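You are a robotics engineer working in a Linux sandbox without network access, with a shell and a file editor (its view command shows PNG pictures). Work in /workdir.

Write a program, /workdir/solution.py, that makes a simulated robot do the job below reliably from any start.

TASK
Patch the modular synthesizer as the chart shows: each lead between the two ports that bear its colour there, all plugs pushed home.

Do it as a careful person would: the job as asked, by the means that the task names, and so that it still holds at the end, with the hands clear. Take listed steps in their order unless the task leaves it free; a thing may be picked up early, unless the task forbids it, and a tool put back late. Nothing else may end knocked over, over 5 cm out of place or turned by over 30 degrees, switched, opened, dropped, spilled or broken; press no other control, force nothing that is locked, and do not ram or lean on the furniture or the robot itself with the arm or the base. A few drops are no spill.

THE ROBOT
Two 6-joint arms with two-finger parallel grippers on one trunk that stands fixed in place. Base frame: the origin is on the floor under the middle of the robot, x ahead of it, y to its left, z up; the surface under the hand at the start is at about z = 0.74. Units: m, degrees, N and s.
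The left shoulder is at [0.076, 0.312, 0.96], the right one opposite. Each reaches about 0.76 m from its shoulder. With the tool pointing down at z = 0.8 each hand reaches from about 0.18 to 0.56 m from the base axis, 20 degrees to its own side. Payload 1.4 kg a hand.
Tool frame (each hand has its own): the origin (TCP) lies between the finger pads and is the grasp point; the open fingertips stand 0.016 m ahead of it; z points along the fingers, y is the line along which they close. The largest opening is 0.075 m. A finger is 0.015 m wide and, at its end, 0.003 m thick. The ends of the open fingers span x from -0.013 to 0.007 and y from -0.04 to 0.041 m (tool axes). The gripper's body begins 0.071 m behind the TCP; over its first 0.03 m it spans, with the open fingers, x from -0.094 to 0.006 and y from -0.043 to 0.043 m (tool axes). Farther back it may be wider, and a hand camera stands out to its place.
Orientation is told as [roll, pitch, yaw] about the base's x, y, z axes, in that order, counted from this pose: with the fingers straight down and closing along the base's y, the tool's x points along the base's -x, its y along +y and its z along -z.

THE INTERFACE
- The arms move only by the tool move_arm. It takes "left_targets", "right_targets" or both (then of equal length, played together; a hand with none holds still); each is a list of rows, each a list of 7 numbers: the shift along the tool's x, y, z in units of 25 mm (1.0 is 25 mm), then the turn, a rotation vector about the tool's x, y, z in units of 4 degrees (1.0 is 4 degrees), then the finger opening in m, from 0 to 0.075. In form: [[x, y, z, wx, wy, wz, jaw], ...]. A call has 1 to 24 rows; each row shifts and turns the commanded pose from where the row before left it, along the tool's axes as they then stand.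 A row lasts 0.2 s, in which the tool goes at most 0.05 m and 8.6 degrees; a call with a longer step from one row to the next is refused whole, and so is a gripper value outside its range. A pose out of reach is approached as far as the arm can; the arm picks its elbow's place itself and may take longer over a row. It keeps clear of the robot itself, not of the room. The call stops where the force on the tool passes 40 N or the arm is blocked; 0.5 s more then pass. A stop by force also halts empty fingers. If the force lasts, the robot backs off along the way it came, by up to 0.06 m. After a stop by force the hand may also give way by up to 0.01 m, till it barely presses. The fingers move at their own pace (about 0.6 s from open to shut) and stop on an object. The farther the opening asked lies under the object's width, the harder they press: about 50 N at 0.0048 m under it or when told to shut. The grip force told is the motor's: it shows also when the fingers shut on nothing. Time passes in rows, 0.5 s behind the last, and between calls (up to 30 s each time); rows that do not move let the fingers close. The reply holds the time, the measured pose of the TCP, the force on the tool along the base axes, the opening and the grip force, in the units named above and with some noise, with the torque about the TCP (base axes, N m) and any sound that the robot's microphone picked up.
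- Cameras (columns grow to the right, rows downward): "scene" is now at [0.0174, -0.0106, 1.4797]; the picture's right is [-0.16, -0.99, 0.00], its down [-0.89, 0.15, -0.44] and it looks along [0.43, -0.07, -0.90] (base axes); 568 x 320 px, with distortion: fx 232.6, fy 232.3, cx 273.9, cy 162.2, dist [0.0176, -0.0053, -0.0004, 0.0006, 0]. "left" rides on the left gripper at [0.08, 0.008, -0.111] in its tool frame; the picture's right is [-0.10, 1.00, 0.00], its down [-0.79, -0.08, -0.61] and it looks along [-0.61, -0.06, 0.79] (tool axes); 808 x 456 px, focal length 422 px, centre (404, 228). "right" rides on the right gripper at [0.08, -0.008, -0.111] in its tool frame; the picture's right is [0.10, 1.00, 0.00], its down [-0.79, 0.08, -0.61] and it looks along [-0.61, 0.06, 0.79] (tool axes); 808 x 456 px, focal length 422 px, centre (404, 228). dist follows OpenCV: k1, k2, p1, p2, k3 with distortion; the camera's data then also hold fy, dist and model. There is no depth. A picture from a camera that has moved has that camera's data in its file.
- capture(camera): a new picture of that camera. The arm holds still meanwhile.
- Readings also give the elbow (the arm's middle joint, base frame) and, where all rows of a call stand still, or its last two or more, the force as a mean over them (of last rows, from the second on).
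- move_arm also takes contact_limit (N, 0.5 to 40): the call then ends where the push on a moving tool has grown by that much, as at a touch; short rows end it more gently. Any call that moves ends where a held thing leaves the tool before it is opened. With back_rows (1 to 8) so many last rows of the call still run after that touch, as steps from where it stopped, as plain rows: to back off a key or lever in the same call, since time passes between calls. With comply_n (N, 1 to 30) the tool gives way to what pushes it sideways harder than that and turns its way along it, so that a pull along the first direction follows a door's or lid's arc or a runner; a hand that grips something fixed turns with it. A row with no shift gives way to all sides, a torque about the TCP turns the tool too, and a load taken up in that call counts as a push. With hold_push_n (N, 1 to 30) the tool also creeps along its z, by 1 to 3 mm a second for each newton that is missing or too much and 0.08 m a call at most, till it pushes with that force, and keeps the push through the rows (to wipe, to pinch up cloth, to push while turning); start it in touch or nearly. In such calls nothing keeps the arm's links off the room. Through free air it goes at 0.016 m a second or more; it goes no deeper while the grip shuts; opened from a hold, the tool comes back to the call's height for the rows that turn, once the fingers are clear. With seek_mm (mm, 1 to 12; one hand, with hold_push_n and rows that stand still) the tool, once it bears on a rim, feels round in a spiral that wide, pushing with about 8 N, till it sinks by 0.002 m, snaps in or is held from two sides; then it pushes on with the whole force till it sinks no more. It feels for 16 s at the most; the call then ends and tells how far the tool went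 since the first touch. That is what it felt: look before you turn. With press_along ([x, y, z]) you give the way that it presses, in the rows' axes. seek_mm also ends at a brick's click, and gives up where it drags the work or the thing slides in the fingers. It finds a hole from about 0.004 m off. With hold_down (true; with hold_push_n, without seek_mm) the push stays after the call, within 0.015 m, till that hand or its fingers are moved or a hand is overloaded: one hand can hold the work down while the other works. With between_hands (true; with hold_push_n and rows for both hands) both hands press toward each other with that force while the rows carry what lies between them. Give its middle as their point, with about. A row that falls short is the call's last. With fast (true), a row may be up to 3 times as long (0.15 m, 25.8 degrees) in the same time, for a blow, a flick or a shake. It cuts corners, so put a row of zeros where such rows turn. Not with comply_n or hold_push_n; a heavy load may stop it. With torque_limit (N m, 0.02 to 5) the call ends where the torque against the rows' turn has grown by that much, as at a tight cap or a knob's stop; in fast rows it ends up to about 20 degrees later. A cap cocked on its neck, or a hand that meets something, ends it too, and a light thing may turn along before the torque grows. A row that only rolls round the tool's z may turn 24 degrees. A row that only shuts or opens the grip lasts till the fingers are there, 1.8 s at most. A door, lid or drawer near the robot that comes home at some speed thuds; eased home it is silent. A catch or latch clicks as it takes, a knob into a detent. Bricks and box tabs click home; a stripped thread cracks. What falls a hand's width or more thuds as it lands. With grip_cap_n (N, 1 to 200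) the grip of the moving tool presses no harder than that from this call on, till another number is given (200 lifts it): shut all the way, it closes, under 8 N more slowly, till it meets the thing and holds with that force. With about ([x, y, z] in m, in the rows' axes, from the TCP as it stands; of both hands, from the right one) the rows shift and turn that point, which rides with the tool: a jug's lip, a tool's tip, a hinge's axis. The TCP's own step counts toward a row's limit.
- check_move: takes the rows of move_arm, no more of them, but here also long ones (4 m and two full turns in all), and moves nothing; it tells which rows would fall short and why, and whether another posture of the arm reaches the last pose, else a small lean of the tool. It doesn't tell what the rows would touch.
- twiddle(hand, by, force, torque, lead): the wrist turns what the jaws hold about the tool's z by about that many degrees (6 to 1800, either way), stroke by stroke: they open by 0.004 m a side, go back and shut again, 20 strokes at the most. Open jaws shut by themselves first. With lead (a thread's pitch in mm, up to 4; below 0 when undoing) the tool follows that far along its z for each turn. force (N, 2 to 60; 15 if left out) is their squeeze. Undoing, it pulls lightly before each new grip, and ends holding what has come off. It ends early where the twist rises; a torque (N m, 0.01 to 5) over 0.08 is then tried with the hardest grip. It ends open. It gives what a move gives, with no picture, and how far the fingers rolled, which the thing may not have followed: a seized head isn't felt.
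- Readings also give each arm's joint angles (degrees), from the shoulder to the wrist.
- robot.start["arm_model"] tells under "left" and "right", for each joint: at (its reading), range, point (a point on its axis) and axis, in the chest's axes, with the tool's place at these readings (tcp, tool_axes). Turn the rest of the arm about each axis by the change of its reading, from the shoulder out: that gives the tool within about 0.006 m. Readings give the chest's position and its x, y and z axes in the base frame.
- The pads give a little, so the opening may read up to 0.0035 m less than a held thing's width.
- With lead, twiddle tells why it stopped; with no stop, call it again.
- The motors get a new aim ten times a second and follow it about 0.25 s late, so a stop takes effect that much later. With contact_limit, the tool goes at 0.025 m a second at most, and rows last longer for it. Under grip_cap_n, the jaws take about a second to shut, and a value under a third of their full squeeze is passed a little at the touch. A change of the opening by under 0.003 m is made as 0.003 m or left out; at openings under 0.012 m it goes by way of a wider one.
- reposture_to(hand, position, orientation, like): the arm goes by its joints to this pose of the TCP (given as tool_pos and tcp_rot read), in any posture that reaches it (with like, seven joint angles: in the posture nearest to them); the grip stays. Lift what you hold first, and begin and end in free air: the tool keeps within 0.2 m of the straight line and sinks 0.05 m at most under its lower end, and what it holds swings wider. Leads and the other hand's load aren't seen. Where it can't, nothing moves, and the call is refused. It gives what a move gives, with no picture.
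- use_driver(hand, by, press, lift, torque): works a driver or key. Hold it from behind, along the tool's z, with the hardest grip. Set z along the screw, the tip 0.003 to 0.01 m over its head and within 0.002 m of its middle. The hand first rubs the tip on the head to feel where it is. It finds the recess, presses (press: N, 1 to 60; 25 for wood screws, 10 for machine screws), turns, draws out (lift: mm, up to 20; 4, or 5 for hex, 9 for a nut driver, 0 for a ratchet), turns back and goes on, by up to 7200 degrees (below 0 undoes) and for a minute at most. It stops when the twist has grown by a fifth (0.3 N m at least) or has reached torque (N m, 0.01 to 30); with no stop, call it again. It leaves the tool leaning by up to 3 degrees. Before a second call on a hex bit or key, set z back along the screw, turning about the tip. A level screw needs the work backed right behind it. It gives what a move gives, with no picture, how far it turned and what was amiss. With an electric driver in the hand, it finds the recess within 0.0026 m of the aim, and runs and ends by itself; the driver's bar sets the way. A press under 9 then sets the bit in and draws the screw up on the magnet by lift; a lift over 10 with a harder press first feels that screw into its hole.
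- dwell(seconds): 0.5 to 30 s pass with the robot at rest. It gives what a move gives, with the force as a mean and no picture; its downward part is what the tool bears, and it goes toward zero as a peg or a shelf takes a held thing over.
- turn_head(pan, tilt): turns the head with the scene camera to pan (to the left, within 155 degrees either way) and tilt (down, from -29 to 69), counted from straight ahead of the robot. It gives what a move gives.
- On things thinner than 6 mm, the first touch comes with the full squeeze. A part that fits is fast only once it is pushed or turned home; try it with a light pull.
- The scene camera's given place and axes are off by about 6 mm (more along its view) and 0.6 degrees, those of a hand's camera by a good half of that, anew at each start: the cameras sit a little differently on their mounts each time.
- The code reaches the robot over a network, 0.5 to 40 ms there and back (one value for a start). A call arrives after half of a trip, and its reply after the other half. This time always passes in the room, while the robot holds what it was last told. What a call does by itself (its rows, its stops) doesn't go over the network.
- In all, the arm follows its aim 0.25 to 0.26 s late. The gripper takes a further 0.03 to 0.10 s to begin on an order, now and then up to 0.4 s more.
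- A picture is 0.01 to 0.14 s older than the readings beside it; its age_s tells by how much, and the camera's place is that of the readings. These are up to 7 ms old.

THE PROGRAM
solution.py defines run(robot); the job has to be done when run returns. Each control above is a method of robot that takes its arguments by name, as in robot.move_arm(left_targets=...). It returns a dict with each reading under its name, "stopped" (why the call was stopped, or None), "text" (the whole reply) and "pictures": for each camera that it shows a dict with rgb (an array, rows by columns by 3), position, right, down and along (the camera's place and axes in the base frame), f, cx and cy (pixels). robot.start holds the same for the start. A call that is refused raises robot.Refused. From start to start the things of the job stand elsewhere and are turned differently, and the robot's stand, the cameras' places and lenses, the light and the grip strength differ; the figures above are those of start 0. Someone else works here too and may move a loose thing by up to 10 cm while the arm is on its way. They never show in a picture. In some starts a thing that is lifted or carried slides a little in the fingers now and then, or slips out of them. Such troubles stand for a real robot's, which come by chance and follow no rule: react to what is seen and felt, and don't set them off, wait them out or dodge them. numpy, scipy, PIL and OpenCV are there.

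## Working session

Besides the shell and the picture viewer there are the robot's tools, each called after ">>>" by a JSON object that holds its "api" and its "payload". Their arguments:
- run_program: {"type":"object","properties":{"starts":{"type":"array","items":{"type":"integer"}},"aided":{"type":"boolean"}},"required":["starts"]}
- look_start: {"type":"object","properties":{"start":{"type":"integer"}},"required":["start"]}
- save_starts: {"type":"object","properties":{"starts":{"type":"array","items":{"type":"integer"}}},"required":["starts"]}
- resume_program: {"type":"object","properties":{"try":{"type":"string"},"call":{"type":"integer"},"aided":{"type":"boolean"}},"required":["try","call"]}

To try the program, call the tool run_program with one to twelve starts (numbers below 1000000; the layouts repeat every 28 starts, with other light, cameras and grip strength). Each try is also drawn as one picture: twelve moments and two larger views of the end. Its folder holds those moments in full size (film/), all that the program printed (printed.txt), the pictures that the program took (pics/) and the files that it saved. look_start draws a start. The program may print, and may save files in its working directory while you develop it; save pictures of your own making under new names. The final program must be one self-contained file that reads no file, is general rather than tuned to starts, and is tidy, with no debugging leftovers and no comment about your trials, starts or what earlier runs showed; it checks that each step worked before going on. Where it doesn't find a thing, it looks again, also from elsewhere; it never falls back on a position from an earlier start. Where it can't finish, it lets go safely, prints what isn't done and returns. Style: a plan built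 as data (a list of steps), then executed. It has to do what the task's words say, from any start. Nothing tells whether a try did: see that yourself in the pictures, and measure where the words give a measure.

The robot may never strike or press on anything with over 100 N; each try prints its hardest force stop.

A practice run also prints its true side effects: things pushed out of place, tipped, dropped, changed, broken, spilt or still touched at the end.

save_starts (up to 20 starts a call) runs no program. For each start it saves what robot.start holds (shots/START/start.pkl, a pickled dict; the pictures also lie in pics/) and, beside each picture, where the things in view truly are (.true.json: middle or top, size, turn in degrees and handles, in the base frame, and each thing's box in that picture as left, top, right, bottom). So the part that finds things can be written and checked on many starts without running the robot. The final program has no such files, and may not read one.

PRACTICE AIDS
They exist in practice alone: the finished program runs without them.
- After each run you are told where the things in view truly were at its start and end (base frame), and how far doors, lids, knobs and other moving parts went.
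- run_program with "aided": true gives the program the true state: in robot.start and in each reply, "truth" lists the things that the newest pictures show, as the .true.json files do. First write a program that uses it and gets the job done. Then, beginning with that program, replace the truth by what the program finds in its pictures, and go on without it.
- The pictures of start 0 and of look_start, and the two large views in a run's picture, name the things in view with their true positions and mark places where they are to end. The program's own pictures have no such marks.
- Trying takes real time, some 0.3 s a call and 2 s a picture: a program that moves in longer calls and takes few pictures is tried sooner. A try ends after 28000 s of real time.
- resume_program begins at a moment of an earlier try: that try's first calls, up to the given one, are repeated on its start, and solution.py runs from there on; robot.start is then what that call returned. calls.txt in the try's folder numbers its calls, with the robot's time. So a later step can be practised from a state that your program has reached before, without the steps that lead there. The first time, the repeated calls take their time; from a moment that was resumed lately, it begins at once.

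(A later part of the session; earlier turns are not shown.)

View /workdir/view/a.png

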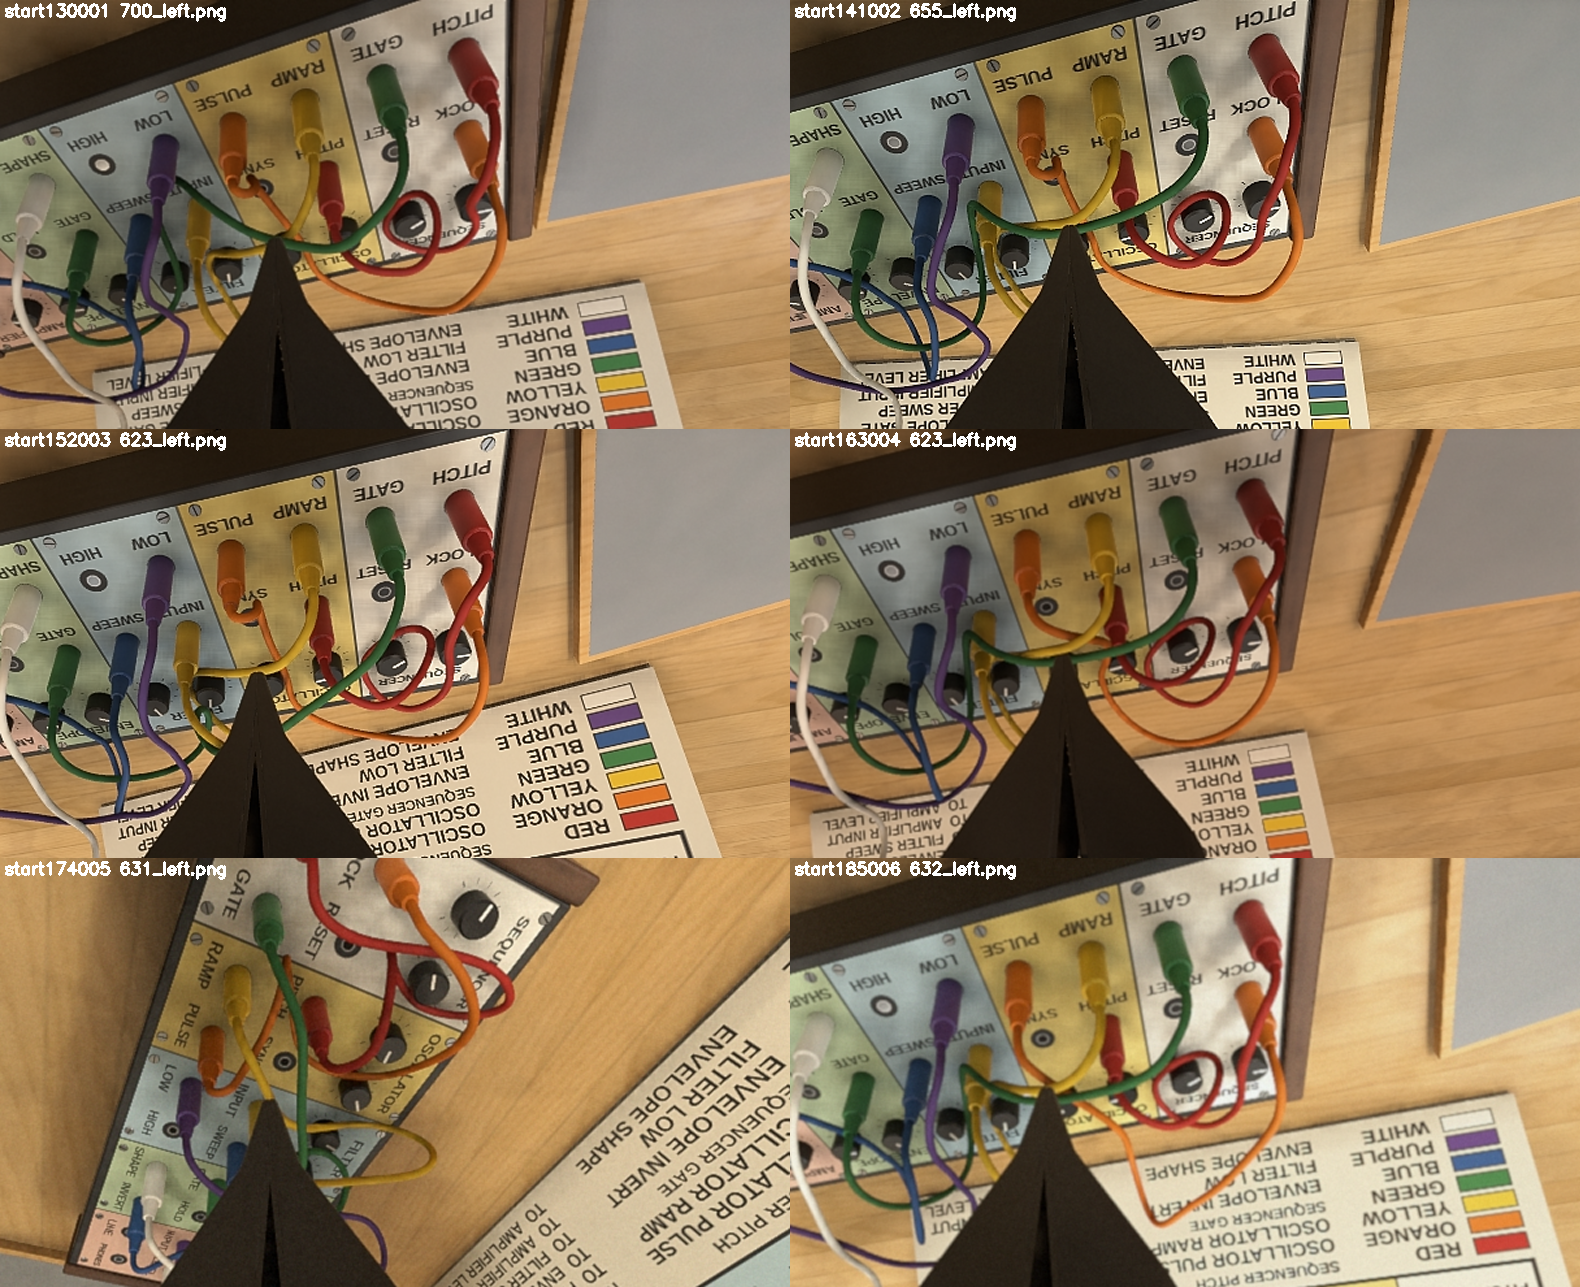

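View /workdir/view/b.png

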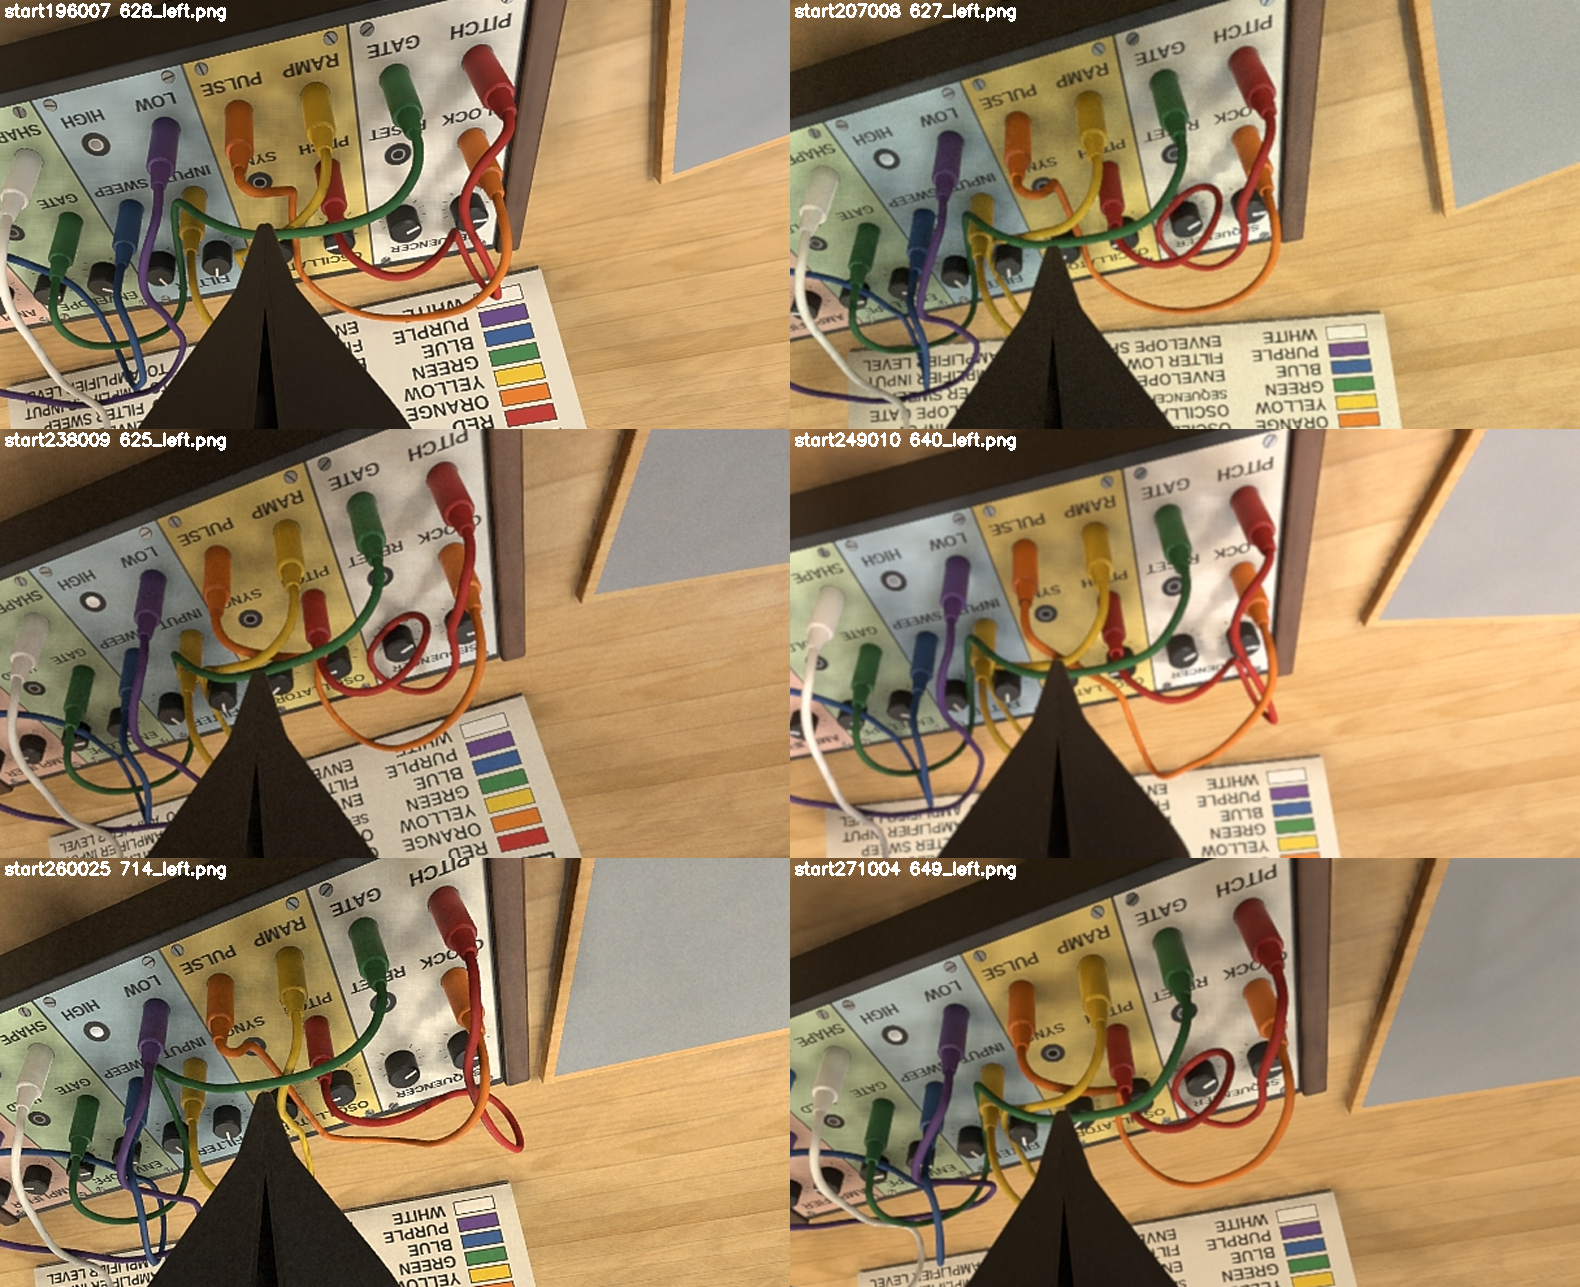

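```bash
cd /workdir && cat > ends2.py <<'EOF'
import sys, glob, cv2, numpy as np
ims=[]
for d in sorted(glob.glob(f'runs/{sys.argv[1]}_*')):
    num=lambda f:int(f.split('/')[-1].split('_')[0])
    lastr=max(map(num,glob.glob(f'{d}/pics/*_right.png')))
    fs=sorted(glob.glob(f'{d}/pics/*_left.png'),key=num)
    f=([f for f in fs if num(f)>lastr] or fs[-1:])[0]
    im=cv2.resize(cv2.imread(f)[110:320,70:300],None,fx=1.8,fy=1.8,interpolation=cv2.INTER_CUBIC)
    cv2.putText(im,d[9:]+' '+f.split('/')[-1],(4,16),0,.55,(255,255,255),2)
    ims.append(im)
while len(ims)%4: ims.append(0*ims[0])
cv2.imwrite('view/a.png',np.vstack([np.hstack(ims[i:i+4]) for i in range(0,len(ims),4)]))
EOF
python3 ends2.py 079; for d in runs/079_*; do echo $d $(grep -c . $d/calls.txt) $(cut -d' ' -f4- $d/calls.txt | sort | uniq -c | tr '\n' ' ' | cut -c1-300); done
```

```text
runs/079_start130001 651 132 capture 102 dwell 417 move_arm
runs/079_start141002 606 127 capture 95 dwell 384 move_arm
runs/079_start152003 576 121 capture 93 dwell 362 move_arm
runs/079_start163004 575 121 capture 93 dwell 361 move_arm
runs/079_start174005 583 123 capture 95 dwell 365 move_arm
runs/079_start185006 584 122 capture 94 dwell 368 move_arm
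runs/079_start196007 580 120 capture 92 dwell 368 move_arm
runs/079_start207008 579 122 capture 94 dwell 363 move_arm
runs/079_start238009 577 121 capture 93 dwell 363 move_arm
runs/079_start249010 592 123 capture 95 dwell 374 move_arm
runs/079_start260025 663 138 capture 102 dwell 423 move_arm
runs/079_start271004 601 124 capture 95 dwell 382 move_arm
```

View /workdir/view/a.png

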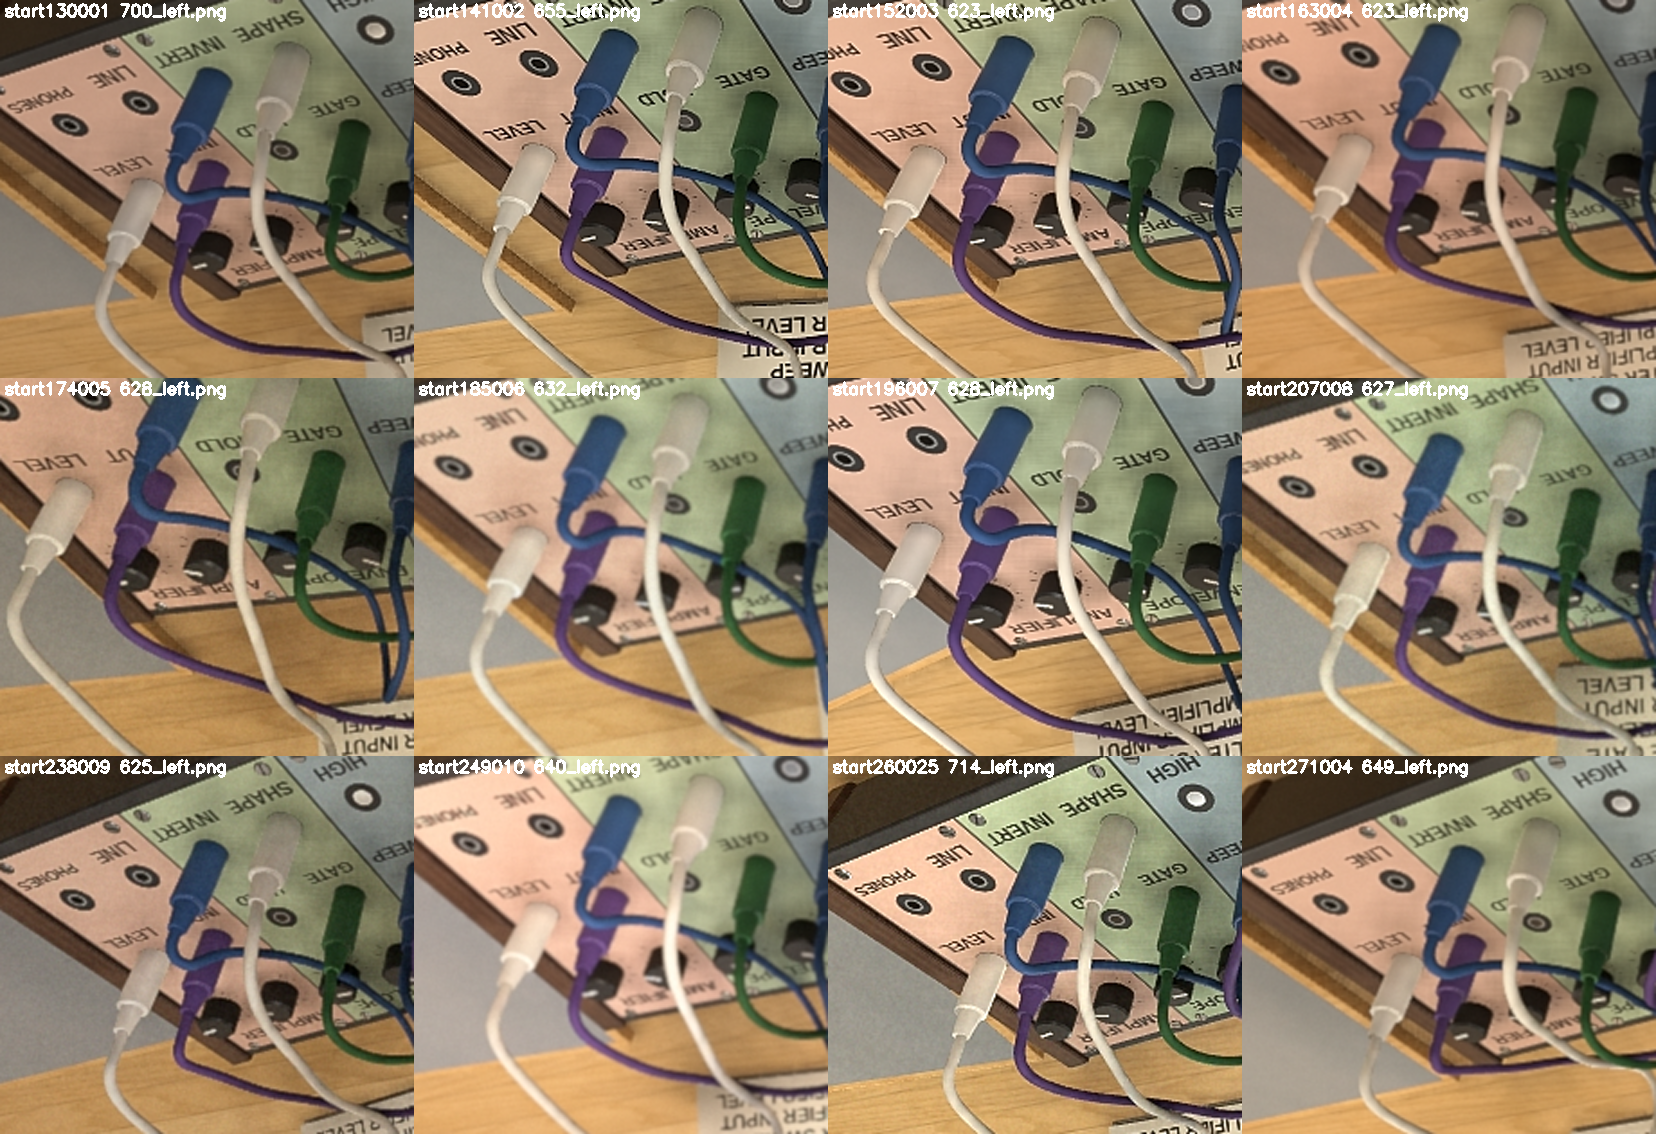

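```bash
cd /workdir && cat > seq.py <<'EOF'
import sys, glob
for d in sorted(glob.glob(f'runs/{sys.argv[1]}_*')):
    num=lambda f:int(f.split('/')[-1].split('_')[0])
    fs=sorted(glob.glob(f'{d}/pics/*.png'),key=num)
    out='';prev=None
    for f in fs:
        c=f.split('_')[-1][0]
        if prev is not None and num(f)-prev>9: out+=' '
        out+=c; prev=num(f)
    print(d[14:],out)
EOF
python3 seq.py 079; cat runs/079_start130001/pics/700_left.json | head -c 600
```

```text
130001 slrsrrrrrlllllrlll rrrrlr rrrrlr lrlr lr lll rrrrlr lrlr lr lrrr lllllr lrlr lr rrr lllllr lllllr lrlr lr lll rrrrlr lrlr lr rrr lllllr lrlr lr rrr llllllr lrlr lr l
141002 slrsrrrrrlllllrlll rrrrlr lrlr lr lll rrrrlr lrlr lr lrrr lllllr lrlr lr rrr lllllr lrlr lr lll rrrrlr lrlrlrlr lrlr lr rrr lllllr lrlr lr rrr lllllr lrlr lr l
152003 slrsrrrrrlllllrlll rrrrlr lrlr lr lll rrrrrlr lrlr lr lrrr lllllr lrlr lr rrr lllllr lrlr lr lll rrrrlr lrlr lr rrr llllllr lrlr lrrrr lllllr lrlr lr l
163004 slrsrrrrrlllllrlll rrrrlr lrlr lr lll rrrrlr lrlr lr lrrr llllllr lrlr lr rrr lllllr lrlr lr lll rrrrlr lrlr lr rrr llllllr lrlr lr rrr lllllr lrlr lr l
174005 slrsrrrrrlllllrlll rrrrlr lrlr lr lll rrrrlr lrlr lr lrrr lllllllr lrlr lr rrr lllllrlrlr lr lll rrrrlr lrlr lr rrr lllllr lrlr lr rrr llllllr lrlr lr ll
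185006 slrsrrrrrlllllrlll rrrrlr lrlr lr lll rrrrlr lrlr lr lrrr lllllr lrlr lr rrr lllllr lrlr lr lll rrrrlr lrlr lr rrr llllllllr lrlr lr rrr lllllr lrlr lr l
196007 slrsrrrrrlllllrlll rrrrlr lrlr lr lll rrrrlr lrlr lr lrrr lllllr lrlr lr rrr lllllr lrlr lr lll rrrrlr lrlr lr rrr lllllr lrlr lr rrr llllllr lrlr lr l
207008 slrsrrrrrlllllrlll rrrrlr lrlr lr lll rrrrrlr lrlr lr lrrr llllllr lrlr lr rrr lllllr lrlr lr lll rrrrlr lrlr lr rrr lllllr lrlr lr rrr llllllr lrlr lr l
238009 slrsrrrrrlllllrlll rrrrlr lrlr lr lll rrrrlr lrlr lr lrrr lllllr lrlr lr rrr lllllr lrlr lr lll rrrrlr lrlr lr rrr lllllllrlrlr lr rrr lllllrlrlr lr l
249010 slrsrrrrrlllllrlll rrrrlr lrlr lr lll rrrrrrlr lrlr lr lrrr llllllr lrlr lr rrr lllllr lrlr lr lll rrrrlr lrlr lr rrr llllllr lrlr lr rrrlllllr lrlr lr l
260025 slrsrrrrrlllllrlll rrrrrrrlr lr lrlr lr lll rrrrlr lr lrlr lr lrrr lllllr lrlrlr lr rrr llllllr lrlrlr lr lll rrrrlr lrlr lr lr rrr lllllr lr lrlr lr rrr llllllrlrlrlr lr l
271004 slrsrrrrrlllllrlll rrrrlr lrlr lr lll rrrrlr lrlr lr lrrr lllllr lrlr lr rrr lllllr lr lrlr lr lll rrrrlr lrlr lr rrr llllllllr lrlr lr rrr lllllr lrlr lr l
{"position": [0.2104, 0.0417, 0.9931], "right": [0.2499, 0.9676, -0.0384], "down": [0.6011, -0.1239, 0.7895], "along": [0.7592, -0.2203, -0.6125], "f": 422.0, "cx": 404.0, "cy": 228.0, "age_s": 0.099}
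```

```bash
cd /workdir && cat > mont.py <<'EOF'
import sys, glob, cv2, numpy as np
d=glob.glob(f'runs/{sys.argv[1]}')[0]
num=lambda f:int(f.split('/')[-1].split('_')[0])
fs=sorted(glob.glob(f'{d}/pics/*.png'),key=num)
ims=[]
for k in eval(sys.argv[2]):
    f=fs[k]; im=cv2.imread(f)[40:340,200:600].copy()
    cv2.putText(im,f'{k} '+f.split('/')[-1],(4,16),0,.55,(255,255,255),2); ims.append(im)
while len(ims)%4: ims.append(0*ims[0])
cv2.imwrite(f'view/{sys.argv[3]}.png',np.vstack([np.hstack(ims[i:i+4]) for i in range(0,len(ims),4)]))
EOF
python3 mont.py 079_start141002 'range(82,98)' a; python3 mont.py 079_start130001 '[20,21,22,23,26,27,28,29,72,73,74,75,78,79,80,81]' b; python3 mont.py 079_start260025 '[*range(58,62),*range(74,78),*range(130,138)]' c
```

```text
(no output)
```

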